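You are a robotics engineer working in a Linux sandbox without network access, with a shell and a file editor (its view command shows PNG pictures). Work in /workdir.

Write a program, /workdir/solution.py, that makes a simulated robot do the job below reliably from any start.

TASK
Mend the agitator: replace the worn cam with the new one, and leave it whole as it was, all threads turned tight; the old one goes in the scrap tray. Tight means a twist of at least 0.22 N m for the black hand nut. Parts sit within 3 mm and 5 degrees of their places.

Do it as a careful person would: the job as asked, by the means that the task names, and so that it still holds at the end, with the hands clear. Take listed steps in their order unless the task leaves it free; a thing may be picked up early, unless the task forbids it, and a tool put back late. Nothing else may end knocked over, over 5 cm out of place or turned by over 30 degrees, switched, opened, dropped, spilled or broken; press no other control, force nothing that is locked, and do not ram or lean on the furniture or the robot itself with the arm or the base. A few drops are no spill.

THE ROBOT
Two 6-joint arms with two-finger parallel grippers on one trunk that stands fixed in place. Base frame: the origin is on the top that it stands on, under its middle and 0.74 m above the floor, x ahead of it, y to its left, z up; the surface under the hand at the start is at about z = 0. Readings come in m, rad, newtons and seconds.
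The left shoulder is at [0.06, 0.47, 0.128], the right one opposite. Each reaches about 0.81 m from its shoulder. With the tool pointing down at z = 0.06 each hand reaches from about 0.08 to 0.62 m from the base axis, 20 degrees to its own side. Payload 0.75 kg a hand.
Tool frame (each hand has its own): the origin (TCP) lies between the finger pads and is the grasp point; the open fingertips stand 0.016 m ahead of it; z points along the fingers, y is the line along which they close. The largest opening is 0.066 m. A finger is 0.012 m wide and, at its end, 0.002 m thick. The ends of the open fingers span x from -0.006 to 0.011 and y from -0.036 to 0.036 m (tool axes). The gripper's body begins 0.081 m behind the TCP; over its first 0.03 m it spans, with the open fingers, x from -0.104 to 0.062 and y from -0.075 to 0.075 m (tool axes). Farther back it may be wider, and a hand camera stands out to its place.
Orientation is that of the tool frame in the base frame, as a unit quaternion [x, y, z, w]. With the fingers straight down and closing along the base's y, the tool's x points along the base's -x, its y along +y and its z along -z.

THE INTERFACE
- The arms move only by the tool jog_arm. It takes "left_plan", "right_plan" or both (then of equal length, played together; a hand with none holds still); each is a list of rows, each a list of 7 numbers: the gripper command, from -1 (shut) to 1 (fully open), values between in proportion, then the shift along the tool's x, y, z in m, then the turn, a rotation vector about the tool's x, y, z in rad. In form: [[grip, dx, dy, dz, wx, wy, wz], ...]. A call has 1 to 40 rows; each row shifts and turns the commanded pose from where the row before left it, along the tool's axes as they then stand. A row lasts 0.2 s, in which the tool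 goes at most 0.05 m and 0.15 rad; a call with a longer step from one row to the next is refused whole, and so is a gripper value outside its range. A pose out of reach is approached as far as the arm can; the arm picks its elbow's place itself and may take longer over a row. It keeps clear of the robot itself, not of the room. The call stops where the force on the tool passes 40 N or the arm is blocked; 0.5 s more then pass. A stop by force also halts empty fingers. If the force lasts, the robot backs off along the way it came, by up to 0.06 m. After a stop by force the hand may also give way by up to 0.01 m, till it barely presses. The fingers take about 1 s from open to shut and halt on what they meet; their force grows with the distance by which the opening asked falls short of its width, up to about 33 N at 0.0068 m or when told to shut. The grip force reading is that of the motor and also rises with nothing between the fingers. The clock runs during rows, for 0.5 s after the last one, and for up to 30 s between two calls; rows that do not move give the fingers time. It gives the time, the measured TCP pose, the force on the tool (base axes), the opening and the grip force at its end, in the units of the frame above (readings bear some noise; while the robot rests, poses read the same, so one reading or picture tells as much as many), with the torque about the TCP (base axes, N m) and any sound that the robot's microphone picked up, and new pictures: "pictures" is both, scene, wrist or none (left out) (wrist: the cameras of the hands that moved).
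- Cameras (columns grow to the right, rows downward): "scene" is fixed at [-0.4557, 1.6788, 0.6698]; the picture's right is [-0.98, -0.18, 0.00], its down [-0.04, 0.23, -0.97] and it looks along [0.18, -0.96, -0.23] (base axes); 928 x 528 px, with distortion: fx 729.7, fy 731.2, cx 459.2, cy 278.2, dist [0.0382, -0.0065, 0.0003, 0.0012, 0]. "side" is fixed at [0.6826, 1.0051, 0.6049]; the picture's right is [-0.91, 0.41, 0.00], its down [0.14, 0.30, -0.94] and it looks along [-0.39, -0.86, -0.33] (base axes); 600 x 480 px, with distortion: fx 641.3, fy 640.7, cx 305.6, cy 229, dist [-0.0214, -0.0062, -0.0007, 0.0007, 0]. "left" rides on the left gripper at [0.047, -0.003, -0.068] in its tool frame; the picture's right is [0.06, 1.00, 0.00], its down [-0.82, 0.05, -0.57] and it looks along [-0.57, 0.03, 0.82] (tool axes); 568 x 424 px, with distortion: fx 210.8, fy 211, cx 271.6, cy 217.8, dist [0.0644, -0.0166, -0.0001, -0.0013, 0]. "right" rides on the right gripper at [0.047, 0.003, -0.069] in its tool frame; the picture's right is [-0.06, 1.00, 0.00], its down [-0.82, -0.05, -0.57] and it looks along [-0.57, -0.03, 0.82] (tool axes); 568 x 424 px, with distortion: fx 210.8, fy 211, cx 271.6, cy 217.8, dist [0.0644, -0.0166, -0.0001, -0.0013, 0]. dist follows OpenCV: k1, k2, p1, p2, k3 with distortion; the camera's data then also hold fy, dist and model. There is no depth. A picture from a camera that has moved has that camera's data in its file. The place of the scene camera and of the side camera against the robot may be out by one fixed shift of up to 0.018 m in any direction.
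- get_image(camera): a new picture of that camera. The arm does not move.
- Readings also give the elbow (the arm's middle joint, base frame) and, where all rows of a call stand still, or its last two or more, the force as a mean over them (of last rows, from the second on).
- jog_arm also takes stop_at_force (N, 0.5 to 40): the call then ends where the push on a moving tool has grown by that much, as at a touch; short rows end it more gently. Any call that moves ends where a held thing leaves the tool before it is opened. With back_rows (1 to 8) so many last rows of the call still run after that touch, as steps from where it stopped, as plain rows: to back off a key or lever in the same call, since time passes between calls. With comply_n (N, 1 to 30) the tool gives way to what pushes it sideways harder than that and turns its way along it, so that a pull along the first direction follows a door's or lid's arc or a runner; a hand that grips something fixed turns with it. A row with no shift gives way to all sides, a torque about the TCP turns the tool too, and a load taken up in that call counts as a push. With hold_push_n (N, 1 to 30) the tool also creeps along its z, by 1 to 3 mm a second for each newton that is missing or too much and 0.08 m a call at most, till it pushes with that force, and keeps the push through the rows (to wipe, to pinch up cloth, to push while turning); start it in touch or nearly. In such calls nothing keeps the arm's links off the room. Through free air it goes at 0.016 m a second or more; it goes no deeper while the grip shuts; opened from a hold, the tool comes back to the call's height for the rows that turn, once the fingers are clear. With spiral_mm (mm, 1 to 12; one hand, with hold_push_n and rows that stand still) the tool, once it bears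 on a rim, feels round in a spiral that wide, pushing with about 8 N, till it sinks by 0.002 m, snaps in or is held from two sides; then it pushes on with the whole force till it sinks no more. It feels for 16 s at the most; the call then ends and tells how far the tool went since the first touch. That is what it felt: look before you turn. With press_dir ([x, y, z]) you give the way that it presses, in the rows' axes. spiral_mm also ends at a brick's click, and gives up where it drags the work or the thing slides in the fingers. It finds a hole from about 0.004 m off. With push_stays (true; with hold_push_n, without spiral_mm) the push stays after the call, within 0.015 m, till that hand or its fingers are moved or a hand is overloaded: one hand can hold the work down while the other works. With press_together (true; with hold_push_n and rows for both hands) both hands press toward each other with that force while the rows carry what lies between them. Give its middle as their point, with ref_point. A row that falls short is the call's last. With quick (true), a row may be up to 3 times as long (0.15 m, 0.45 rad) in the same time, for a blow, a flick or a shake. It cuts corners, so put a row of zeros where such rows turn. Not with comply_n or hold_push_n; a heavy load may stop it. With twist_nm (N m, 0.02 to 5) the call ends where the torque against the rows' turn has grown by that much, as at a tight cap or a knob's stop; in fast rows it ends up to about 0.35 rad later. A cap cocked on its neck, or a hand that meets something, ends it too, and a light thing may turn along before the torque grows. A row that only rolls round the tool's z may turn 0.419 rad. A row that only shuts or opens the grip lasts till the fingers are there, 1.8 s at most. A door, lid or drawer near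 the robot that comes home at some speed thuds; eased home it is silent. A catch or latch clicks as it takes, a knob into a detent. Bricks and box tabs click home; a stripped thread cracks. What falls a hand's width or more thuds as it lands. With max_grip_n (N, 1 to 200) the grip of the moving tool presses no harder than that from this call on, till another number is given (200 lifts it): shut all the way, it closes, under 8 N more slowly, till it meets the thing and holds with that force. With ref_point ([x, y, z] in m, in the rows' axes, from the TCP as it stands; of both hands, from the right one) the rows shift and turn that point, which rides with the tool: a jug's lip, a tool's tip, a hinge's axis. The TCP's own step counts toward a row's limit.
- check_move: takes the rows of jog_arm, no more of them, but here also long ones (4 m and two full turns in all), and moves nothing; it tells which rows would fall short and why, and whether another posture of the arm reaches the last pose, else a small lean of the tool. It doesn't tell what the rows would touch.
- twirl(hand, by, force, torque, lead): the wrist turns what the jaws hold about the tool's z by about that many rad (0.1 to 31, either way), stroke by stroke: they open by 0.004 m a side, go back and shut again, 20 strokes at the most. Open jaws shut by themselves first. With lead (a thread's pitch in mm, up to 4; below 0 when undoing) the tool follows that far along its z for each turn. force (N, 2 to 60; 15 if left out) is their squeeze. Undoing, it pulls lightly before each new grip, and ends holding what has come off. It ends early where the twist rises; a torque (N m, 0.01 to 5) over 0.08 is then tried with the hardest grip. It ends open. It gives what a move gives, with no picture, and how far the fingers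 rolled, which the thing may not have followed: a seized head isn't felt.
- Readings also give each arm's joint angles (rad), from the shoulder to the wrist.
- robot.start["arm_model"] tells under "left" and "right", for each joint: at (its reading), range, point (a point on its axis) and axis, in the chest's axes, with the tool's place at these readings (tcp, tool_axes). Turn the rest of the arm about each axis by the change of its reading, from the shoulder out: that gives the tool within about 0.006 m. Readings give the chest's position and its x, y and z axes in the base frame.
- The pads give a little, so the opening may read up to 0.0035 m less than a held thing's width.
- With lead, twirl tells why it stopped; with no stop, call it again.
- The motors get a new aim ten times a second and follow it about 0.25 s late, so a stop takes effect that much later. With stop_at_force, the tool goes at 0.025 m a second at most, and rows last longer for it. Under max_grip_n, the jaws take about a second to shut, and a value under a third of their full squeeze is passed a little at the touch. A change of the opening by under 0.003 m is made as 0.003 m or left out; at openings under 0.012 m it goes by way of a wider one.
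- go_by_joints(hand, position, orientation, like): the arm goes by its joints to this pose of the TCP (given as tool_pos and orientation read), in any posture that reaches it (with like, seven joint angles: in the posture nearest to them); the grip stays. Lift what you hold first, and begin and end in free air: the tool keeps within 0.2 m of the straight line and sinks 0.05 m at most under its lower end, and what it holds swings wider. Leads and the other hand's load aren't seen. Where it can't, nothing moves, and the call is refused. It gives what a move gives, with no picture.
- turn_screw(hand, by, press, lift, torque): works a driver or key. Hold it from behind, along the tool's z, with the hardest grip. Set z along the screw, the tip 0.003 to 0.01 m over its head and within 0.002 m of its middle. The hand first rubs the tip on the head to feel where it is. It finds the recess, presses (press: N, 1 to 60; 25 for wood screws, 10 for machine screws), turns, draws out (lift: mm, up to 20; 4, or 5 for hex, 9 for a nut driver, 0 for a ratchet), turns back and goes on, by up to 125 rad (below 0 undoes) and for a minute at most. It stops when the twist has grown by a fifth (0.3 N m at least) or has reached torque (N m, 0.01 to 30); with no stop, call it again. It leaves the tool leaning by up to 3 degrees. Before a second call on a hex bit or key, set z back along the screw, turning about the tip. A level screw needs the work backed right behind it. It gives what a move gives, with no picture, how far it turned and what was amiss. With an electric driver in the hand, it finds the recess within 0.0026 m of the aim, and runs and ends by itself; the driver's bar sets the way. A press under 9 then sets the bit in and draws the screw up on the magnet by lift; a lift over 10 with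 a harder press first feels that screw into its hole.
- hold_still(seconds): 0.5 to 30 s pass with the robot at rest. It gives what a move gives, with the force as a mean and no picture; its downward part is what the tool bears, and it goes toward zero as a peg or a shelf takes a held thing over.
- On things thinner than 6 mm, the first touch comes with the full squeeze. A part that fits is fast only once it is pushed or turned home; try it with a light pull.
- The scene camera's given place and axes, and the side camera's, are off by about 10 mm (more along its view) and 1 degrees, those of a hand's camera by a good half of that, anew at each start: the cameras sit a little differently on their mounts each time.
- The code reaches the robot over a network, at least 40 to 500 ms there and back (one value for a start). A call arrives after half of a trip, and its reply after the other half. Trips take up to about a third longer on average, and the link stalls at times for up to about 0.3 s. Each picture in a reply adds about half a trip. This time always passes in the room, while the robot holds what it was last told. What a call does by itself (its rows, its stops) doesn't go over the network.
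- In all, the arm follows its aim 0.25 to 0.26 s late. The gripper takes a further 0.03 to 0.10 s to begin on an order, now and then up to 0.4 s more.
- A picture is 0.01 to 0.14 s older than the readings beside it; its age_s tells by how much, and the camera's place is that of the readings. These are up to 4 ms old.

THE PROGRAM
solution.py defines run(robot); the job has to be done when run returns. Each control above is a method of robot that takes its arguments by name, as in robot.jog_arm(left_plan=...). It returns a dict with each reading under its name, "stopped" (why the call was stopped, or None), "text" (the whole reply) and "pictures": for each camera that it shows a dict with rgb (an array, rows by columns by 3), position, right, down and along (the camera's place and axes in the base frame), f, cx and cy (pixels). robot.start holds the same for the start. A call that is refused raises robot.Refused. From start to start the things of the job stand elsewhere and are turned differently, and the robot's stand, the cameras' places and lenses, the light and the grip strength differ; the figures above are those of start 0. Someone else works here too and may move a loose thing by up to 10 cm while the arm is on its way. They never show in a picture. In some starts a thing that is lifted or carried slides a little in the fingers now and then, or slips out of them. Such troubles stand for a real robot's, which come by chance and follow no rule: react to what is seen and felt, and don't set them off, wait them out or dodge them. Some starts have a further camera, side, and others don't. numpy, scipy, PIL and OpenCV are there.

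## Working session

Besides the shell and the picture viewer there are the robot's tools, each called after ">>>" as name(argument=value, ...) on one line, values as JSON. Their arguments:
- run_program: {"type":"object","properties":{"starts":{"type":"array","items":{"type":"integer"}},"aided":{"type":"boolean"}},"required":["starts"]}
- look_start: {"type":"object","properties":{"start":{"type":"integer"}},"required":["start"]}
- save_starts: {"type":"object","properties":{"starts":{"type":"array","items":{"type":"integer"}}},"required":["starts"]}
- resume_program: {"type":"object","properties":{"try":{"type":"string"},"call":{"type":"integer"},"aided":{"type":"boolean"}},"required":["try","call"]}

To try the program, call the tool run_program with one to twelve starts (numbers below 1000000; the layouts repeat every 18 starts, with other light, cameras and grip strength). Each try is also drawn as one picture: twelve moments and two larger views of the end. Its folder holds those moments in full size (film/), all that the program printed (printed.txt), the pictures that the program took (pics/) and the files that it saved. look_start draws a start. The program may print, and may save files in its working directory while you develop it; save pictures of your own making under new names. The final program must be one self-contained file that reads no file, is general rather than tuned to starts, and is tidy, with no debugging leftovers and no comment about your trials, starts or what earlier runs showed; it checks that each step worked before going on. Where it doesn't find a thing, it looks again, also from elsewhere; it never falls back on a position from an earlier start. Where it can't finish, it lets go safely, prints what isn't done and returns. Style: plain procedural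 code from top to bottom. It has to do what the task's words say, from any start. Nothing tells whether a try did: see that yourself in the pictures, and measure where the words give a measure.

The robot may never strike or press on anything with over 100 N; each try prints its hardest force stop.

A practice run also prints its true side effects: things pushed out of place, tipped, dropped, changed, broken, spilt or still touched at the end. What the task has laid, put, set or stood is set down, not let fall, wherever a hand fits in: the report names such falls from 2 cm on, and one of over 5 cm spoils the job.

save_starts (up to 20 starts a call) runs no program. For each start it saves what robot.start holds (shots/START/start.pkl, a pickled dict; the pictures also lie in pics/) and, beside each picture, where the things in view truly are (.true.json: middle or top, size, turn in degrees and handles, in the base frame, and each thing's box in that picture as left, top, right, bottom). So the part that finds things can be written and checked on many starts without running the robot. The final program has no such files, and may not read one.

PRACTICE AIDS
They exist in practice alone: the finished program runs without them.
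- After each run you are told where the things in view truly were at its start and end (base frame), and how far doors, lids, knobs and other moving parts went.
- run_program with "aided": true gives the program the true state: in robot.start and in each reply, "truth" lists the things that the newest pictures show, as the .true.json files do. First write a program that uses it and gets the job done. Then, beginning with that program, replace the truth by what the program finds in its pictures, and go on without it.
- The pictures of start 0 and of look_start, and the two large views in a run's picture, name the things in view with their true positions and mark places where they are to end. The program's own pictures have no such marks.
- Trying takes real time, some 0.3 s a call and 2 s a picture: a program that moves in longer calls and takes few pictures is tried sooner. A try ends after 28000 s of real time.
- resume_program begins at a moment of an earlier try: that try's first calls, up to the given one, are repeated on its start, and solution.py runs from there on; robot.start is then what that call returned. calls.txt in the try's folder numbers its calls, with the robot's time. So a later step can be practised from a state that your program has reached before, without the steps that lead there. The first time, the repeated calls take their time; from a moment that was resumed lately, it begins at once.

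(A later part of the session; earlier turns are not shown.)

```bash
cd /workdir && cat src/d_hands.py
```

```text
# ---------------------------------------------------------------- careful moves along an axis

PINCH = np.array([0.0, 0.0, 0.01])
PINCH_HEIGHT = {'cap': 0.016, 'nut': 0.016, 'ring': 0.014, 'worn cam': 0.016, 'new cam': 0.016}
GRIP_FORCE = {'cap': 200, 'nut': 200, 'ring': 25, 'worn cam': 25, 'new cam': 25}
CLEAR = STUD_TOP + 0.009


def along(hand, point, line):
    """How high a point of the tool is on a line, and the way across from it to the line."""
    p, R = pose(hand)
    way, up = line['position'] - p - R @ point, line['axes'][:, 2]
    return -way @ up, way - (way @ up) * up


def nudge(hand, point, line, rise, steer=True):
    """One step along a line. The wrist, which has the least friction, steers the point onto it."""
    R = pose(hand)[1]
    wrist = np.array([0.0, 0.0, 0.2])
    lever, across = point + wrist, along(hand, point, line)[1] @ R
    turn = 0.8 * steer * np.cross(lever, np.clip(across, -0.005, 0.005)) / (lever @ lever) * [1, 1, 0]
    jog(hand, [np.r_[np.cross(turn, wrist) + rise * line['axes'][:, 2] @ R, turn]])


def creep(hand, point, line, height, step=0.005, steer_above=0.0):
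    """Slide a point of the tool to a height on a line, unless it is held back; gives the height reached.

    The arm is soft, so how far it lags behind its orders tells how hard it presses or pulls.
    """
    now = along(hand, point, line)[0]
    sense, lag = np.sign(height - now), 0.0
    while sense * (height - now) > 0.0015 and lag < (0.026 if sense > 0 else 0.005):
        asked, before = min(step, 0.7 * abs(height - now) + 0.0005 + lag), now
        nudge(hand, point, line, sense * asked, now > steer_above)
        now = along(hand, point, line)[0]
        went = sense * (now - before)
        lag = 0.0 if went > 0.6 * asked else lag + asked - went
        dev_creep(hand, point, line, lag)  # dev
    return now


def through(hand, point, line):
    """The line moved across so that it passes through a point of the tool."""
    return dict(line, position=line['position'] - along(hand, point, line)[1])


def hover(hand, point, place, axes):
    """Bring a point of the tool to a place, ready for going down."""
    position = place - axes @ point
    if np.linalg.norm(position - pose(hand)[0]) > 0.004:
        move(hand, (position, axes))
    settle(hand, position, axes)


def rolled(hand):
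    """How far the hand is rolled about its own z; the two arms count this joint opposite ways."""
    q = joints(hand)
    _, R, J = forward(hand, q)
    return q[5] * np.sign(J[3:, 5] @ R[:, 2])


def roll(hand, angle, rise=0.0, step=0.4, **options):
    turn = angle - rolled(hand)
    n = max(1, int(np.ceil(abs(turn) / step)))
    return jog(hand, [[0, 0, -rise / n, 0, 0, turn / n]] * n, **options)


def roll_to_yaw(hand, yaw):
    for _ in range(2):
        roll(hand, rolled(hand) - wrap(yaw - yaw_of(pose(hand)[1])), step=0.2)


# ---------------------------------------------------------------- room for the hand

# The open hand and the wrist as balls: x, y, z in tool axes, and radius. The fingertips come first.
HAND_BALLS = np.array([[2, 35, 10, 5], [2, -35, 10, 5], [0, 44, -22, 13], [0, -44, -22, 13], [0, 53, -62, 18],
                       [0, -53, -62, 18], [0, 52, -98, 24], [0, -52, -98, 24], [-84, 0, -98, 22], [-42, 0, -100, 24],
                       [40, 0, -98, 24], [0, 0, -150, 40], [0, 0, -200, 45], [0, 0, -240, 40]]) / 1000
LEANS = np.radians(np.arange(-35, 51, 5))
YAWS = np.radians(np.arange(-165, 166, 15))


def obstacles(hand, name):
    """What stands on the table besides this part, as upright cylinders: middle, radius and top."""
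    foot = S['stack'][hand]['position']
    parked = [(place, PARTS[part][0], PARTS[part][2] - PARTS[part][1])
              for part, place in S['place'].items() if part not in [name, *S['on']]]
    return parked + [(foot, 0.027, STUD_TOP), (foot, 0.055, 0.05), (foot, DISC[0], 0.008), (np.zeros(3), 0.05, 1.0),
                     (shoulder(hand), 0.09, 0.03), (shoulder(hand), 0.05, 0.2)]


def clearance(hand, name, position, axes):
    """How near the hand comes to anything as it goes down to this pose."""
    balls, sizes = position + HAND_BALLS[:, :3] @ axes.T, HAND_BALLS[:, 3]
    gaps = [(balls[:, 2] - sizes - 0.003)[2:]]
    for middle, radius, top in obstacles(hand, name):
        beside = np.linalg.norm((balls - middle)[:, :2], axis=1) - radius
        gaps.append(np.hypot(np.maximum(beside, 0), np.maximum(balls[:, 2] - top, 0)) - sizes)
    return np.concatenate(gaps).min()


def at_ease(hand, position, axes):
    """Whether the arm takes this pose well clear of its limits and of a straight wrist."""
    q = inverse(hand, position, axes)
    return (np.linalg.norm(forward(hand, q)[0] - position) < 0.002
            and q[1] > -1.7 and 0.5 < q[2] < 2.9 and abs(q[3]) < 1.2 and 0.45 < q[4] < 2.1 and abs(q[5]) < 2.8)


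def choose_axes(hand, name, place, point, choices):
    """Of some (cost, yaw, lean), the cheapest with room for bringing a point of the tool to a place, or None.

    Little room costs extra, and so does reaching out behind the place and the agitator, where the leaflet leans.
    """
    rated, limit = [], max(place[0] + 0.04, S['stack'][hand]['position'][0] + 0.12)
    for cost, yaw, lean in choices:
        axes = tool_axes(yaw, lean)
        x, _, z = (place + (HAND_BALLS[:, :3] - point) @ axes.T).T
        behind = np.max(x + HAND_BALLS[:, 3] - limit - 0.65 * z, initial=0.0)
        room = min(clearance(hand, name, place - axes @ point, axes), 0.015)
        if room > 0.002:
            rated.append((cost + 20 * behind - 6 * room + 0.05 * abs(wrap(yaw - bearing(hand, place))), axes))
    for _, axes in sorted(rated, key=lambda choice: choice[0]):
        if at_ease(hand, place - axes @ point, axes) and gets_down_to(hand, place - axes @ point, axes):
            return axes
    return None


def lean_to_leave(up):
    """For a part whose top points along up in the tool's axes: a cost, and the best lean for setting it down.

    Upright costs nothing; where the hand cannot lean that far, the part should at least rest on a side or an end.
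    """
    wanted = np.arctan2(-up[0], -up[2])
    leans = np.r_[np.clip(wanted, LEANS[0], LEANS[-1]), LEANS]
    off = np.abs(wrap(wanted - leans))
    return min(zip(off + 2 * np.abs(wrap(off, np.pi / 2)), leans))


# ---------------------------------------------------------------- taking and leaving parts

def tilt_for(hand, name):
    """How far the hand has to lean to take a part over the stud; the nut needs an upright hand."""
    place = at_height(S['stack'][hand]['position'], 0.25 if name == 'cap' else 0.23)
    return 0.0 if name == 'nut' else tilt_to_reach(hand, place, bearing(hand, place))


def grip_axes(line, yaw, tilt):
    return turn_between(UP, line['axes'][:, 2]) @ tool_axes(yaw, tilt)


def shut_on(hand, name, underside, up):
    """Shut the fingers on a part and note how it lies in them."""
    width = set_grip(hand, 0.0, GRIP_FORCE[name])
    show(hand, 'shut', name, 'base')  # dev
    if not -0.0045 < width - 2 * PARTS[name][0] < (0.0105 if 'cam' in name else 0.002):
        raise Trouble(f'the fingers did not close on the {name}')
    p, R = pose(hand)
    S['tried'].clear()
    S['held'][hand] = dict(name=name, width=width, offset=(underside - p) @ R * [1, 0, 1], up=up @ R)


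def open_from(hand, name):
    """Open the fingers till they are just clear of a part."""
    held = S['held'].pop(hand, None)
    set_grip(hand, (held['width'] if held else 2 * PARTS[name][0]) + 0.014)


def see_held(hand, pic):
    """Measure how the part lies in the fingers now; it may have slid or swung between them."""
    held = S['held'][hand]
    p, R = pic['tool']

    def possible(fit):
        axis = np.linspace(fit['position'], axis_at(fit, fit['solid'][2]), 9)
        return (np.linalg.norm(axis - p - R @ PINCH, axis=1).min() < 0.015
                and (held['name'] != 'cap' or hole_contrast(pic, fit, CAP_HOLE[1]) > 0.3))

    def search(swings, span, rises):
        return best_of(find_part(pic, held['name'], p + R @ held['offset'], span,
                                 turn_between(UP, R @ rot([0, swung, 0]) @ held['up']), rises, 0.1, possible)
                       for swung in swings)

    for _ in range(3):
        fit, before = search([0.0], 0.012, np.linspace(-0.006, 0.006, 5)), held['up']
        if fit is None or fit['share'] < 0.58:
            other = search(np.radians([-45, -30, -15, 0, 15, 30, 45]), 0.025, np.linspace(-0.016, 0.008, 7))
            if fit is None or (other and merit(other) > 1.4 * merit(fit)):
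                fit = other
        if fit is None:
            raise Trouble(f"the {held['name']} does not lie well in the fingers")
        held.update(offset=(fit['position'] - p) @ R, up=fit['axes'][:, 2] @ R)
        if np.linalg.norm(held['up'] - before) < 0.06:
            break
    note('held', held['name'], held['offset'] * 1e3, np.degrees(held['up'][:2]), fit['share'], fit['count'], fit['colour'])  # dev
    return dict(fit, solid=(max(fit['solid'][0], DOG_RADIUS * (held['name'] == 'new cam')), *fit['solid'][1:]))


def carry_axes(hand, yaw, up=UP):
    """The tool's axes that stand the held part upright."""
    held_up = S['held'][hand]['up']
    axes = tool_axes(yaw, np.arctan2(-held_up[0], -held_up[2]))
    return turn_between(axes @ held_up, up) @ axes


def carry_pose(hand, underside, yaw=None):
    axes = carry_axes(hand, bearing(hand, underside) if yaw is None else yaw)
    return underside - axes @ S['held'][hand]['offset'], axes


def before_stack(hand):
    """A point on the way between the agitator's top and the table."""
    foot = S['stack'][hand]['position']
    return at_height(foot, CLEAR) - 0.08 * heading(bearing(hand, foot))


def line_up_over_stack(hand, tilt):
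    """Bring the open hand over the agitator's axis."""
    stack, height = look_at_stack(hand), PARTS['cap'][2] + 0.017 if 'cap' in S['on'] else CLEAR + 0.013
    for tries in range(4):
        hover(hand, PINCH, axis_at(stack, height), grip_axes(stack, bearing(hand, stack['position']), tilt))
        stack = fit_stack(photo(hand), S['on'], stack['position']) or look_at_stack(hand)
        S['stack'][hand] = stack
        dev_stack(hand, stack)  # dev
        if np.linalg.norm(along(hand, PINCH, stack)[1]) < 0.0025 + 0.0005 * tries:
            return stack
    raise Trouble('the hand did not come to rest over the agitator')


def reach_down(hand, line, height):
    if creep(hand, PINCH, line, height, step=0.007) > height + 0.003:
        raise Trouble('the fingers met something on their way down')


def take_off(hand, name):
    """Take the uppermost part off the agitator."""
    stack, foot = line_up_over_stack(hand, tilt_for(hand, name)), S['nut foot'] if name == 'nut' else PARTS[name][1]
    reach_down(hand, stack, foot + PINCH_HEIGHT[name])
    if name == 'nut':
        unscrew(hand, stack)
    else:
        shut_on(hand, name, axis_at(stack, foot), stack['axes'][:, 2])
    point = S['held'][hand]['offset']
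    line = through(hand, point, stack)
    if name == 'cap':
        creep(hand, point, line, foot + 0.009, steer_above=1.0)
    if creep(hand, point, line, CLEAR, step=0.007) < CLEAR - 0.004:
        raise Trouble(f'the {name} did not come off')
    S['on'].remove(name)
    roll(hand, 0.0)
    move(hand, carry_pose(hand, before_stack(hand)))
    see_held(hand, photo(hand))


def pick_axes(hand, name, fit):
    """The hand's axes for taking an upright part (the new cam between its dogs), or None where it has no room."""
    line, yaw = upright(fit['position']), bearing(hand, fit['position'])
    if name == 'new cam':
        yaw += wrap(fit['dogs'] + np.pi / 4 - yaw, np.pi / 2)
    axes = grip_axes(line, yaw, tilt_for(hand, name))
    position = axis_at(line, PINCH_HEIGHT[name]) - axes @ PINCH
    roomy = clearance(hand, name, position, axes) > -0.004 and 0.15 < reach_to(hand, position) < 0.56
    return axes if roomy and gets_down_to(hand, position, axes) else None


def pick_up(hand, name):
    """Take a part that stands on the table or in a tray."""
    fit = look_for_part(hand, name)
    for tries in range(4):
        axes = pick_axes(hand, name, fit)
        if axes is None:
            raise Trouble(f'there is no room for the hand at the {name}')
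        hover(hand, PINCH, fit['position'] + 0.06 * UP, axes)
        fit = see_part(hand, name, fit['position'], 0.03) or look_for_part(hand, name)
        line = upright(fit['position'])
        height, across = along(hand, PINCH, line)
        if np.linalg.norm(across) < 0.003 + 0.0005 * tries and height < 0.08:
            break
    else:
        raise Trouble(f'the hand did not come to rest over the {name}')
    S['tried'].append(yaw_of(axes))
    reach_down(hand, line, PINCH_HEIGHT[name])
    shut_on(hand, name, line['position'], UP)
    S['spots'].append(line['position'])
    shift(hand, 0.07 * UP, step=0.015)
    see_held(hand, photo(hand))


def set_down(hand, spots):
    """Set the held part down, as upright as can be, on the first spot with room; gives the way its top points."""
    held, axes = S['held'][hand], None
    name, (r, foot, top, _) = held['name'], PARTS[held['name']]
    lean = lean_to_leave(held['up'])[1]
    vertical, half = tool_axes(0.0, lean)[2], (top - foot) / 2 * held['up']
    point = held['offset'] + half - vertical * (abs(half @ vertical) + r * abs(np.cross(held['up'], vertical)[1]))
    while axes is None:
        if not spots:
            raise Trouble(f'there is no room to set the {name} down')
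        spot = spots.pop(0)
        axes = choose_axes(hand, name, spot, point, [(0.0, bearing(hand, spot) + yaw, lean) for yaw in YAWS])
    position, line = spot - axes @ point, upright(spot)
    note('leave', name, np.degrees([wrap(yaw_of(axes) - bearing(hand, spot)), lean]), axes @ held['up'])  # dev
    move(hand, (at_height(position, max(pose(hand)[0][2], 0.12)), axes), (position + 0.05 * UP, axes))
    move(hand, (position + 0.025 * UP, axes), step=0.01)
    for _ in range(3):
        shift(hand, -(along(hand, point, line)[0] + 0.012) * UP, step=0.005, stop_at_force=4)
        note('set down', along(hand, point, line)[0] * 1e3)  # dev
        if along(hand, point, line)[0] < 0.006:
            break
    if along(hand, point, line)[0] > 0.018:
        raise Trouble(f'something is in the way of the {name}')
    S['place'][name] = spot
    open_from(hand, name)
    shift(hand, 0.07 * UP, step=0.015)
    set_grip(hand, OPENING)
    return axes @ held['up']


def check_standing(hand, name):
    fit = see_part(hand, name, S['place'][name], 0.04)
    if fit is None:
        raise Trouble(f'the {name} does not stand where it was put')
    S['place'][name] = fit['position']


def lay_in_tray(hand, tray):
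    """Set the held part down in the scrap tray, after a look that the tray is still there."""
    move(hand, carry_pose(hand, at_height(tray, CLEAR)), carry_pose(hand, tray + 0.1 * UP))
    pic = photo(hand)
    points, bare, dark = table_map(pic, tray, TRAY_FLOOR, see_held(hand, pic))
    near = np.linalg.norm(points - tray, axis=2) < 0.045
    note('over tray', bare[near].sum(), dark[near].sum(), near.sum())  # dev
    if bare[near].sum() > 0.3 * dark[near].sum():
        raise Trouble('the scrap tray is no longer where it was')
    set_down(hand, [tray])


def line_up_part(hand):
    """Bring the held part over the stud, upright on the agitator's axis."""
    held, stack = S['held'][hand], S['stack'][hand]
    p, R = pose(hand)
    move(hand, carry_pose(hand, at_height(p, max(0.12, p[2] - 0.025)), yaw_of(R)), carry_pose(hand, before_stack(hand)))
    seen = None
    for tries in range(6):
        pic = photo(hand)
        cover = see_held(hand, pic)
        if held['name'] == 'cap':
            fit = fit_foot(pic, stack, cover)
        else:
            fit = fit_stack(pic, S['on'], stack['position'], cover)
        dev_stack(hand, fit)  # dev
        seen = fit or seen
        if tries and not seen:
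            raise Trouble('the agitator is no longer where it was')
        stack = S['stack'][hand] = seen or stack
        height, across = along(hand, held['offset'], stack)
        lean = np.linalg.norm(np.cross(pose(hand)[1] @ held['up'], stack['axes'][:, 2]))
        note('line up', height * 1e3, across * 1e3, np.degrees(lean))  # dev
        patience = 1 + 0.4 * max(0, tries - 1)
        if np.linalg.norm(across) < 0.002 * patience and lean < 0.025 * patience and height > STUD_TOP + 0.003:
            return stack
        hover(hand, held['offset'], axis_at(stack, CLEAR + 0.002),
              carry_axes(hand, bearing(hand, stack['position']), stack['axes'][:, 2]))
    raise Trouble(f"the {held['name']} could not be lined up with the stud")


def put_on(hand, name):
    """Lower the held part onto the agitator, make it fast and check that it sits."""
    stack, seat = line_up_part(hand), PARTS[name][1]
    point = S['held'][hand]['offset']
    mouth = STUD_TOP if name in ('nut', 'cap') else POST_TOP[2]
    entered = THREAD_START + 0.006 if name == 'nut' else seat + 0.005
    S['snapped'] = False
    for _ in range(2):
        nudge(hand, point, stack, 0.0)
    creep(hand, point, stack, mouth + 0.004)
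    height = creep(hand, point, stack, seat - 0.003, step=0.003, steer_above=mouth - 0.002)
    if height > entered:
        press(hand, stack, 10, spiral_mm=4)
        height = along(hand, point, stack)[0]
    note('put on', name, height * 1e3, tr(name, 'base'))  # dev
    if height > entered and not S['snapped']:
        raise Trouble(f'the {name} did not go onto the agitator')
    if name == 'cap':
        press_home(hand, stack)
    open_from(hand, name)
    S['on'].append(name)
    if name == 'nut':
        S['nut foot'] = height
        stack = square_up(hand, stack)
        screw_on(hand, stack)
    leave_stack(hand, name, stack)
    if name == 'cap' and not S['snapped']:
        raise Trouble('the cap is not snapped in')


def see_on_stack(hand, name):
    """Look from where the hand is for a part at its place on the agitator."""
    stack = S['stack'][hand]
    return find_part(photo(hand), name, axis_at(stack, PARTS[name][1]), 0.012, stack['axes'], (0.0, 0.008))


def sits(hand, name, slack):
    """Whether the part is seen on the agitator, at most that far above its seat."""
    stack, fit = S['stack'][hand], see_on_stack(hand, name)
    note('seated', name, fit and ((fit['position'] - axis_at(stack, PARTS[name][1])) * 1e3, np.degrees(fit['axes'][:2, 2]), fit['share']), tr(name, 'base'))  # dev
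    return fit and (fit['position'] - stack['position']) @ stack['axes'][:, 2] < PARTS[name][1] + slack


def draw_off(hand, name, stack):
    creep(hand, PINCH, through(hand, PINCH, stack), max(CLEAR + 0.013, PARTS[name][2] + 0.017), step=0.012)
    roll(hand, 0.0)
    set_grip(hand, OPENING)


def leave_stack(hand, name, stack):
    """Draw the hand off a part and check that it sits in its place, in doubt also from the side."""
    draw_off(hand, name, stack)
    if not sits(hand, name, 0.002):
        look_at_stack(hand)
        if not sits(hand, name, 0.003):
            raise Trouble(f'the {name} does not sit in its place')


# ---------------------------------------------------------------- parts that have fallen

def take_fallen(hand, name, fit, tops):
    """Take a part across its width, with the lean that will turn it best; tops are the ways its top may point."""
    axis, place, crowd = fit['axes'][:, 2], middle_of(fit), crowding(fit['pic'], fit)
    if abs(axis[2]) < 0.95:
        yaws = np.arctan2(axis[1], axis[0]) + np.array([0, np.pi])
    elif name == 'new cam':
        yaws = fit['dogs'] + np.pi / 4 + np.pi / 2 * np.arange(4)
    else:
        yaws = bearing(hand, place) + YAWS

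    def result(axes):
        return min((lean_to_leave(top @ axes)[0], tuple(top)) for top in tops)

    def hindrance(yaw):
        """What is seen in the fingers' way at this yaw, or has been felt there."""
        return -2 * (crowd * np.exp(-2j * yaw)).real + sum(0.6 * np.cos(yaw - tried) ** 8 for tried in S['tried'])

    raised = max(0.0, 0.018 - place[2]) * UP
    choices = [(result(tool_axes(yaw, lean))[0] + 0.3 * abs(lean) + hindrance(yaw), yaw, lean)
               for yaw in yaws for lean in LEANS]
    axes = choose_axes(hand, name, place + raised, PINCH, choices)
    if axes is None:
        raise Trouble(f'there is no room for the hand at the {name}')
    note('take fallen', np.degrees([wrap(yaw_of(axes) - bearing(hand, place)), np.arctan2(-axes[2, 0], -axes[2, 2])]), result(axes))  # dev
    move(hand, (at_height(place - axes @ PINCH, 0.25), axes))
    hover(hand, PINCH, place + 0.055 * UP, axes)
    closer = see_part(hand, name, at_height(place, 0.0), 0.03, find_fallen)
    if closer and np.linalg.norm(middle_of(closer) - place) < 0.012:
        place = middle_of(closer)
    S['tried'].append(yaw_of(axes))
    reach_down(hand, upright(at_height(place, 0.0)), max(place[2], 0.018))
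    top = np.array(result(axes)[1])
    shut_on(hand, name, place - fit['solid'][2] / 2 * top, top)
    p, R = pose(hand)
    move(hand, (at_height(p, 0.1), R), (at_height(p, 0.25), R), view_pose(hand, p, 0.0, 0.25))


def stand_up(hand, name):
    """Find a part that may have fallen, and turn it by quarters till it stands upright with room about it."""
    left_as = np.zeros(3)
    for _ in range(6):
        fit = look_for_part(hand, name, find_fallen)
        top = fit['axes'][:, 2]
        free = left_as.any() or not (S['tried'] or abs(crowding(fit['pic'], fit)) > 0.08)
        if top[2] > 0.994 and free and pick_axes(hand, name, fit) is not None:
            return
        if name in ('cap', 'new cam') and abs(top[2]) > 0.7:
            tops = [top]
        elif name in ('cap', 'new cam') and abs(top @ left_as) > 0.5:
            tops = [top * np.sign(top @ left_as)]
        else:
            tops = [top, -top]
        S['spots'] = free_spots(hand)
        take_fallen(hand, name, fit, tops)
        left_as = set_down(hand, S['spots'])
        shift(hand, 0.1 * UP)
    raise Trouble(f'the {name} could not be stood upright')


# ---------------------------------------------------------------- the nut and the cap

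ROLL_END = 2.85
THREAD_START = 0.167
STROKE_RISE = ROLL_END * PITCH / np.pi


def regrip_nut(hand, stack, angle):
    """Open, roll the hand back to an angle and take the nut again."""
    open_from(hand, 'nut')
    roll(hand, angle)
    for _ in range(3):
        now, across = along(hand, PINCH, stack)
        rise = S['nut foot'] + PINCH_HEIGHT['nut'] - now
        if abs(rise) < 0.0015 and np.linalg.norm(across) < 0.0008:
            break
        nudge(hand, PINCH, stack, np.clip(rise, -0.004, 0.004))
    shut_on(hand, 'nut', axis_at(stack, S['nut foot']), stack['axes'][:, 2])


def twist(hand):
    """The torque with which the hand is screwing in."""
    return -np.array(S['reply'][hand + '_torque']) @ pose(hand)[1][:, 2]


def follows_pull(hand, stack):
    """Whether the held nut comes up under a light pull; if not, the pull is taken back."""
    before = along(hand, PINCH, stack)[0]
    nudge(hand, PINCH, stack, 0.013, False)
    note('pull', (along(hand, PINCH, stack)[0] - before) * 1e3, S['reply'][hand + '_force'], tr('nut'))  # dev
    if along(hand, PINCH, stack)[0] > before + 0.003:
        return True
    nudge(hand, PINCH, stack, -0.013, False)
    return False


def unscrew(hand, stack):
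    """Undo the nut stroke by stroke till it comes up. One that may be loose already is tried first, as it can bind."""
    for stroke in range(16):
        regrip_nut(hand, stack, ROLL_END)
        if stroke == 0:
            if S['nut foot'] > THREAD_START - 0.004 and follows_pull(hand, stack):
                return
            roll(hand, ROLL_END - 0.8, step=0.2)
        roll(hand, -ROLL_END, STROKE_RISE)
        S['nut foot'] = min(S['nut foot'] + STROKE_RISE, THREAD_START)
        if S['nut foot'] > THREAD_START - 0.0005 and follows_pull(hand, stack):
            return
    raise Trouble('the nut did not come loose')


def square_up(hand, stack):
    """If the opened hand has sprung off the nut's axis or sunk, bring it down afresh, so that it rolls freely."""
    (now, across), wanted = along(hand, PINCH, stack), S['nut foot'] + PINCH_HEIGHT['nut']
    lean = np.linalg.norm(np.cross(pose(hand)[1][:, 2], stack['axes'][:, 2]))
    note('square up', np.degrees(lean), across * 1e3, (now - wanted) * 1e3)  # dev
    if lean > 0.06 or np.linalg.norm(across) > 0.003 or now < wanted - 0.007:
        draw_off(hand, 'nut', stack)
        hover(hand, PINCH, axis_at(stack, CLEAR + 0.013), grip_axes(stack, bearing(hand, stack['position']), 0.0))
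        stack = S['stack'][hand] = fit_foot(photo(hand), stack) or stack
        dev_stack(hand, stack)  # dev
        reach_down(hand, stack, wanted)
    return stack


def screw_on(hand, stack):
    """Run the nut down its thread and turn it tight."""
    for stroke in range(16):
        regrip_nut(hand, stack, -ROLL_END)
        if stroke == 0:
            nudge(hand, PINCH, stack, -0.003, False)
        roll(hand, -ROLL_END + 0.2)
        reply = roll(hand, ROLL_END, -STROKE_RISE, step=0.25 if stroke < 5 else 0.08, twist_nm=0.2)
        S['nut foot'] = max(S['nut foot'] - STROKE_RISE, PARTS['nut'][1])
        note('stroke', stroke, rolled(hand), twist(hand), tr('nut', 'base'))  # dev
        if reply['stopped'] and tighten(hand):
            print(f'The nut is tight, at a twist of {twist(hand):.2f} N m.')
            open_from(hand, 'nut')
            return
    raise Trouble('the nut did not get tight')


def tighten(hand):
    """Turn on in small steps till the twist is well over what is asked."""
    for _ in range(40):
        note('tighten', rolled(hand), twist(hand))  # dev
        if twist(hand) > TIGHT:
            return True
        if rolled(hand) > ROLL_END:
            break
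        jog(hand, [[0, 0, 0, 0, 0, 0.03]])
    return False


def press(hand, stack, force, **options):
    down = -stack['axes'][:, 2] @ pose(hand)[1]
    return jog(hand, [np.zeros(6)] * 8, hold_push_n=force, press_dir=down.tolist(), **options)


def press_home(hand, stack):
    """Press the cap down till it snaps in. Then ease off, or the opened fingers would sink under its rim."""
    for force in (16, 23, 30, 30):
        press(hand, stack, force)
        note('press', force, along(hand, S['held'][hand]['offset'], stack)[0] * 1e3, S['reply'][hand + '_force'], tr('cap', 'base'))  # dev
        if S['snapped']:
            break
    press(hand, stack, 1)
    note('eased', along(hand, S['held'][hand]['offset'], stack)[0] * 1e3, S['reply'][hand + '_force'], tr('cap', 'base'))  # dev


# ---------------------------------------------------------------- the helping hand

def hold_agitator(hand):
    """Take the auger from the side and press the agitator onto the table."""
    grip = axis_at(look_at_stack(hand), 0.105)
    yaw = bearing(hand, grip)
    axes = tool_axes(yaw, np.radians(85))
    ahead = axes[:, 2]
    S['holding'] = hand
    move(hand, (at_height(grip, 0.25) - 0.13 * ahead, tool_axes(yaw, np.radians(20))))
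    swing(hand, grip - 0.11 * ahead + 0.07 * UP, axes)
    move(hand, (grip - 0.07 * ahead + 0.03 * UP, axes))
    settle(hand, grip - 0.05 * ahead + 0.015 * UP, axes)
    move(hand, (grip - 0.025 * ahead + 0.007 * UP, axes), step=0.01)
    move(hand, (grip, axes), step=0.01)
    width = set_grip(hand, 0.0, 200)
    show(hand, 'hold')  # dev
    if abs(width - 0.049) > 0.005:
        raise Trouble('the fingers did not close on the auger')
    down = -(UP + 0.15 * heading(yaw)) @ pose(hand)[1]
    jog(hand, [np.zeros(6)] * 8, hold_push_n=15, press_dir=unit(down).tolist(), push_stays=True)
    S['pressing'] = True
    show(hand, 'pressed')  # dev


def let_go_of_agitator():
    hand = S['holding']
    if not hand:
        return
    if S['pressing']:
        S['pressing'] = False
        shift(hand, 0.024 * UP + 0.005 * pose(hand)[1][:, 2], step=0.008)
    show(hand, 'eased')  # dev
    set_grip(hand, OPENING)
    show(hand, 'opened', 'base', 'scrap')  # dev
    p, R = pose(hand)
    move(hand, (p - 0.03 * R[:, 2] + 0.025 * UP, R), (p - 0.1 * R[:, 2] + 0.07 * UP, R), step=0.02)
    S['holding'] = None
    go_to_rest(hand)
```

```bash
cd /workdir; cat src/e_job.py; cat src/dev.py
```

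```text
# ---------------------------------------------------------------- the job

def make_ready(hand, name):
    """The helping hand holds the agitator, except while the cam is changed."""
    helper = OTHER[S['worker']]
    if hand == helper:
        let_go_of_agitator()
    elif not S['holding'] and name != 'new cam':
        hold_agitator(helper)
    S['spots'] = free_spots(hand)


def fetch(hand, name):
    (take_off if name in S['on'] else pick_up)(hand, name)


def set_up(hand, name):
    calibrate(hand)


def put_aside(hand, name):
    if name in S['on']:
        make_ready(hand, name)
        take_off(hand, name)
        set_down(hand, S['spots'])
        check_standing(hand, name)


def scrap(hand, name):
    make_ready(hand, name)
    tray = look_for_tray(hand)
    fetch(hand, name)
    lay_in_tray(hand, tray)
    check_standing(hand, name)
    if np.linalg.norm(look_for_tray(hand) - S['place'][name]) > 0.04:
        raise Trouble(f'the {name} is not in the scrap tray')


def mount(hand, name):
    make_ready(hand, name)
    look_at_stack(hand)
    fetch(hand, name)
    put_on(hand, name)


def see_dogs(hand, name):
    """Where the seated cam's dogs point, and the turn that brings them midway between the vanes."""
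    stack, pic = look_at_stack(hand), photo(hand)
    fit = find_part(pic, name, axis_at(stack, PARTS[name][1]), 0.006, stack['axes'])
    if fit is None:
        raise Trouble(f'the {name} is not seen in its place')
    dogs = seated_dog_angle(pic, fit)
    return dogs, wrap(vane_angle(pic, stack) + np.pi / 4 - dogs, np.pi / 2)


def turn_cam(hand, name, dogs, by):
    """Take the seated cam between its dogs and turn it."""
    stack = line_up_over_stack(hand, 0.0)
    yaw = yaw_of(pose(hand)[1])
    roll_to_yaw(hand, yaw + wrap(dogs + np.pi / 4 + by / 2 - yaw, np.pi / 2) - by / 2)
    reach_down(hand, stack, PARTS[name][1] + PINCH_HEIGHT[name])
    shut_on(hand, name, axis_at(stack, PARTS[name][1]), stack['axes'][:, 2])
    roll_to_yaw(hand, yaw_of(pose(hand)[1]) + by)
    open_from(hand, name)
    leave_stack(hand, name, stack)


def align(hand, name):
    """Turn the cam till its dogs stand midway between the vanes, as the worn ones did, also once the auger is held."""
    for tries in range(7):
        dogs, amiss = see_dogs(hand, name)
        note('align', np.degrees(amiss), S['holding'], tr(name, 'base', 'auger'))  # dev
        if abs(amiss) > np.radians(4.5 if S['holding'] else 1.8 + 0.4 * tries):
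            let_go_of_agitator()
            turn_cam(hand, name, dogs, amiss)
        elif S['holding']:
            return
        else:
            go_to_rest(hand)
            hold_agitator(OTHER[hand])
    print(f'The {name} sits in its place, but may not be turned as the worn one was.')


def inspect(hand, name):
    """See that the agitator still stands whole now that nothing holds it."""
    look_at_stack(hand)


def comes_up(hand):
    """Raise the hand gently till it is higher than the agitator; tells whether it got there."""
    p, R = pose(hand)
    return creep(hand, PINCH, upright(at_height(p + R @ PINCH, 0.0)), max(p[2], 0.24), step=0.012) > 0.235


def get_clear(hand):
    """Bring a hand up from wherever it is, and set down what it carries; what sticks fast stays where it is."""
    held = S['held'].get(hand)
    if not held or held['name'] in S['on'] or grip_width(hand) < 0.02 or not comes_up(hand):
        S['held'].pop(hand, None)
        set_grip(hand, OPENING)
        comes_up(hand)
    roll(hand, 0.0)
    if hand in S['held']:
        move(hand, view_pose(hand, pose(hand)[0], 0.06, 0.25))
        set_down(hand, S['spots'] or free_spots(hand))
        shift(hand, 0.1 * UP)
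    go_to_rest(hand)


def recover(hand, name, keep_hold):
    """After a mishap, get the hands clear, see whether the part is on the agitator, and else stand it up."""
    get_clear(hand)
    if not (keep_hold and S['pressing']):
        let_go_of_agitator()
        go_to_rest(OTHER[hand])
    if name:
        S['on'] = [part for part in S['on'] if part != name]
        look_at_stack(hand)
        if see_on_stack(hand, name):
            S['on'].append(name)
        else:
            let_go_of_agitator()
            stand_up(hand, name)
        note('recovered', S['on'], tr(name, 'base'))  # dev
        go_to_rest(hand)


def attempt(step, hand, name):
    """Do a step; after a mishap get clear and try again."""
    for tries in range(TRIES):
        try:
            if tries:
                recover(hand, name, keep_hold=tries < 3)
            step(hand, name)
            go_to_rest(hand)
            return
        except Trouble as trouble:
            note('TROUBLE', step.__name__, hand, name, trouble)  # dev
            save_state('trouble')  # dev
            if tries == TRIES - 1:
                raise
            print(f'Trying again because {trouble}.')


def steps():
    worker = S['worker']
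    return [(put_aside, worker, 'cap'), (put_aside, worker, 'nut'), (put_aside, worker, 'ring'),
            (scrap, 'right', 'worn cam'), (mount, 'left', 'new cam'), (align, worker, 'new cam'),
            (mount, worker, 'ring'), (mount, worker, 'nut'), (mount, worker, 'cap')]


def get_ready(robot):
    begin(robot)
    S.update(on=['worn cam', 'ring', 'nut', 'cap'], worker='right', holding=None, pressing=False)
    S.update({'nut foot': PARTS['nut'][1]}, spots=[], tried=[], snapped=False, done=0)
    for hand in HANDS:
        move(hand, rest_pose(hand))
    for hand in HANDS:
        attempt(set_up, hand, None)
    S['worker'] = min(HANDS, key=lambda hand: reach_to(hand, S['stack'][hand]['position']))


def work():
    for step, hand, name in steps()[S['done']:]:
        save_state()  # dev
        note('=====', step.__name__, hand, name)  # dev
        attempt(step, hand, name)
        S['done'] += 1
    save_state()  # dev
    let_go_of_agitator()
    attempt(inspect, S['worker'], None)


def let_go_safely():
    """Set down what is carried and bring both hands to rest, the helping hand last."""
    for hand in sorted(HANDS, key=lambda hand: hand == S['holding']):
        try:
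            if hand == S['holding']:
                let_go_of_agitator()
            else:
                get_clear(hand)
        except Trouble as trouble:
            print(f'The {hand} hand did not get clear: {trouble}.')


def run(robot):
    try:
        get_ready(robot)
        work()
    except Exception as trouble:
        note('GAVE UP', traceback.format_exc()[-900:])  # dev
        let_go_safely()
        left = [f"{step.__name__.replace('_', ' ')} the {name}" for step, _, name in steps()[S['done']:]]
        print(f"Stopped because {trouble}. Not done: {', '.join(left + ['the last look at the agitator'])}.")
    else:
        note('DONE')  # dev
        print('The agitator is mended, and the worn cam lies in the scrap tray.')
import pickle, os, time
np.set_printoptions(precision=2, suppress=True, linewidth=250)
DEV = dict(calls=0, pics=0, truth={}, on=True)
def note(*a):
    s = ' '.join(f'{x:.3f}' if isinstance(x, (float, np.floating)) else str(x) for x in a)
    if DEV.get('offline'): print(s); return
    with open('dbg.txt', 'a') as f: f.write(f"[{DEV['calls']} {S['reply']['clock']:.0f}s] {s}\n")
def dev_call(name, arguments, reply):
    DEV['calls'] += 1
    for t in reply.get('truth') or []:
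        if 'centre' in t: DEV['truth'][t['name']] = t
    t = DEV['truth']
    if 'agitator base' in t and abs(t['agitator base']['yaw'] - DEV.get('byaw', 999)) > 2.5:
        DEV['byaw'] = t['agitator base']['yaw']; note('   base yaw', tr('base', 'auger', 'nut'), S['reply']['left_force'], S['reply']['right_force'])
    if 'new cam' in t and abs(t['new cam']['centre'][2] - .136) < .002 and abs(t['new cam']['yaw'] - DEV.get('cyaw', 999)) > 1.5:
        DEV['cyaw'] = t['new cam']['yaw']; note('   cam yaw', [round(t[NAMES[n]]['yaw']) for n in ('new cam', 'auger', 'base')], S['done'], '/'.join(f.name for f in traceback.extract_stack()[-7:-3]))
    ex = [l for l in reply['text'].split('\n') if not l.startswith(('left_', 'right_', 'left joints', 'right joints', 'chest', 'clock', 'taken', 'stops so far'))]
    if ex and ex != ['every row is in reach']: note('   >>', name, {k: v for k, v in arguments.items() if 'plan' not in k}, ex)
def dev_photo(pic):
    DEV['pics'] += 1; pic['n'] = DEV['pics']
    d = {k: v for k, v in pic.items()}; d['rgb'] = pic['rgb'].astype(np.float16)
    d['S'] = {k: v for k, v in S.items() if k not in ('robot', 'reply')}; d['truth'] = dict(DEV['truth'])
    d['reply'] = {k: v for k, v in S['reply'].items() if k not in ('pictures',)}
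    d['calls'] = DEV['calls']
    pickle.dump(d, open(f"p{pic['n']:03d}.pkl", 'wb'))
def dev_fit(pic, shape, fit):
    if DEV.get('offline'): DEV.setdefault('fits', []).append((pic, fit)); return
    if 'n' in pic:
        X, found, normals = fit['edges']
        with open(f"p{pic['n']:03d}.fit", 'ab') as f: pickle.dump((project(pic, X @ fit['axes'].T + fit['position']), found), f)
NAMES = {'base': 'agitator base', 'auger': 'agitator auger', 'worn cam': 'worn cam', 'new cam': 'new cam', 'ring': 'thrust ring', 'nut': 'black hand nut', 'cap': 'blue softener cap', 'scrap': 'scrap tray'}
def tr(*names):
    out = []
    for n in names:
        t = DEV['truth'].get(NAMES[n])
        if t: out.append(f"{n}:{[round(v*1000) for v in t['centre']]} y{t['yaw']:.0f} t{t['tilt']}")
    return ' | '.join(out)
def show(h, tag='', *names):
    r = S['reply']; p, R = pose(h)
    note(tag, h, p * 1e3, 'z', np.degrees(R[:2, 2]), 'yaw', np.degrees(yaw_of(R)), 'F', r[h + '_force'], 'Tz', r[h + '_torque'][2], 'w', r[h + '_grip_width'] * 1e3, r[h + '_grasp_force'], tr(*names))
def save_state(name='state'):
    pickle.dump(({k: v for k, v in S.items() if k not in ('robot', 'reply')}, DEV), open(f"{name}_{DEV['calls']}.pkl", 'wb'))
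def load_state(robot, f):
    s, d = pickle.load(open(f, 'rb')); S.clear(); S.update(s); S.update(robot=robot, reply=robot.start); DEV.update(d)

def dev_creep(hand, point, line, lag):
    h, a = along(hand, point, line); R = pose(hand)[1]
    note('     creep', f'{h*1e3:.1f}', (a @ R)[:2] * 1e3, f'lag {lag*1e3:.1f}', np.degrees(line['axes'][:, 2] @ R)[:2], 'Fz', S['reply'][hand + '_force'][2])
def dev_stack(hand, f):
    note('stack', hand, f and (f['position'] * 1e3, np.degrees(f['axes'][:2, 2]), round(f['share'], 2), f['count']), tr('base'))
import warnings, traceback
def _warn(message, category, filename, lineno, file=None, line=None):
    note('WARNING', message, ''.join(traceback.format_stack()[-7:-2])[-600:])
warnings.showwarning = _warn

_photo = photo
def photo(hand):
    pic = _photo(hand); dev_photo(pic); return pic
```

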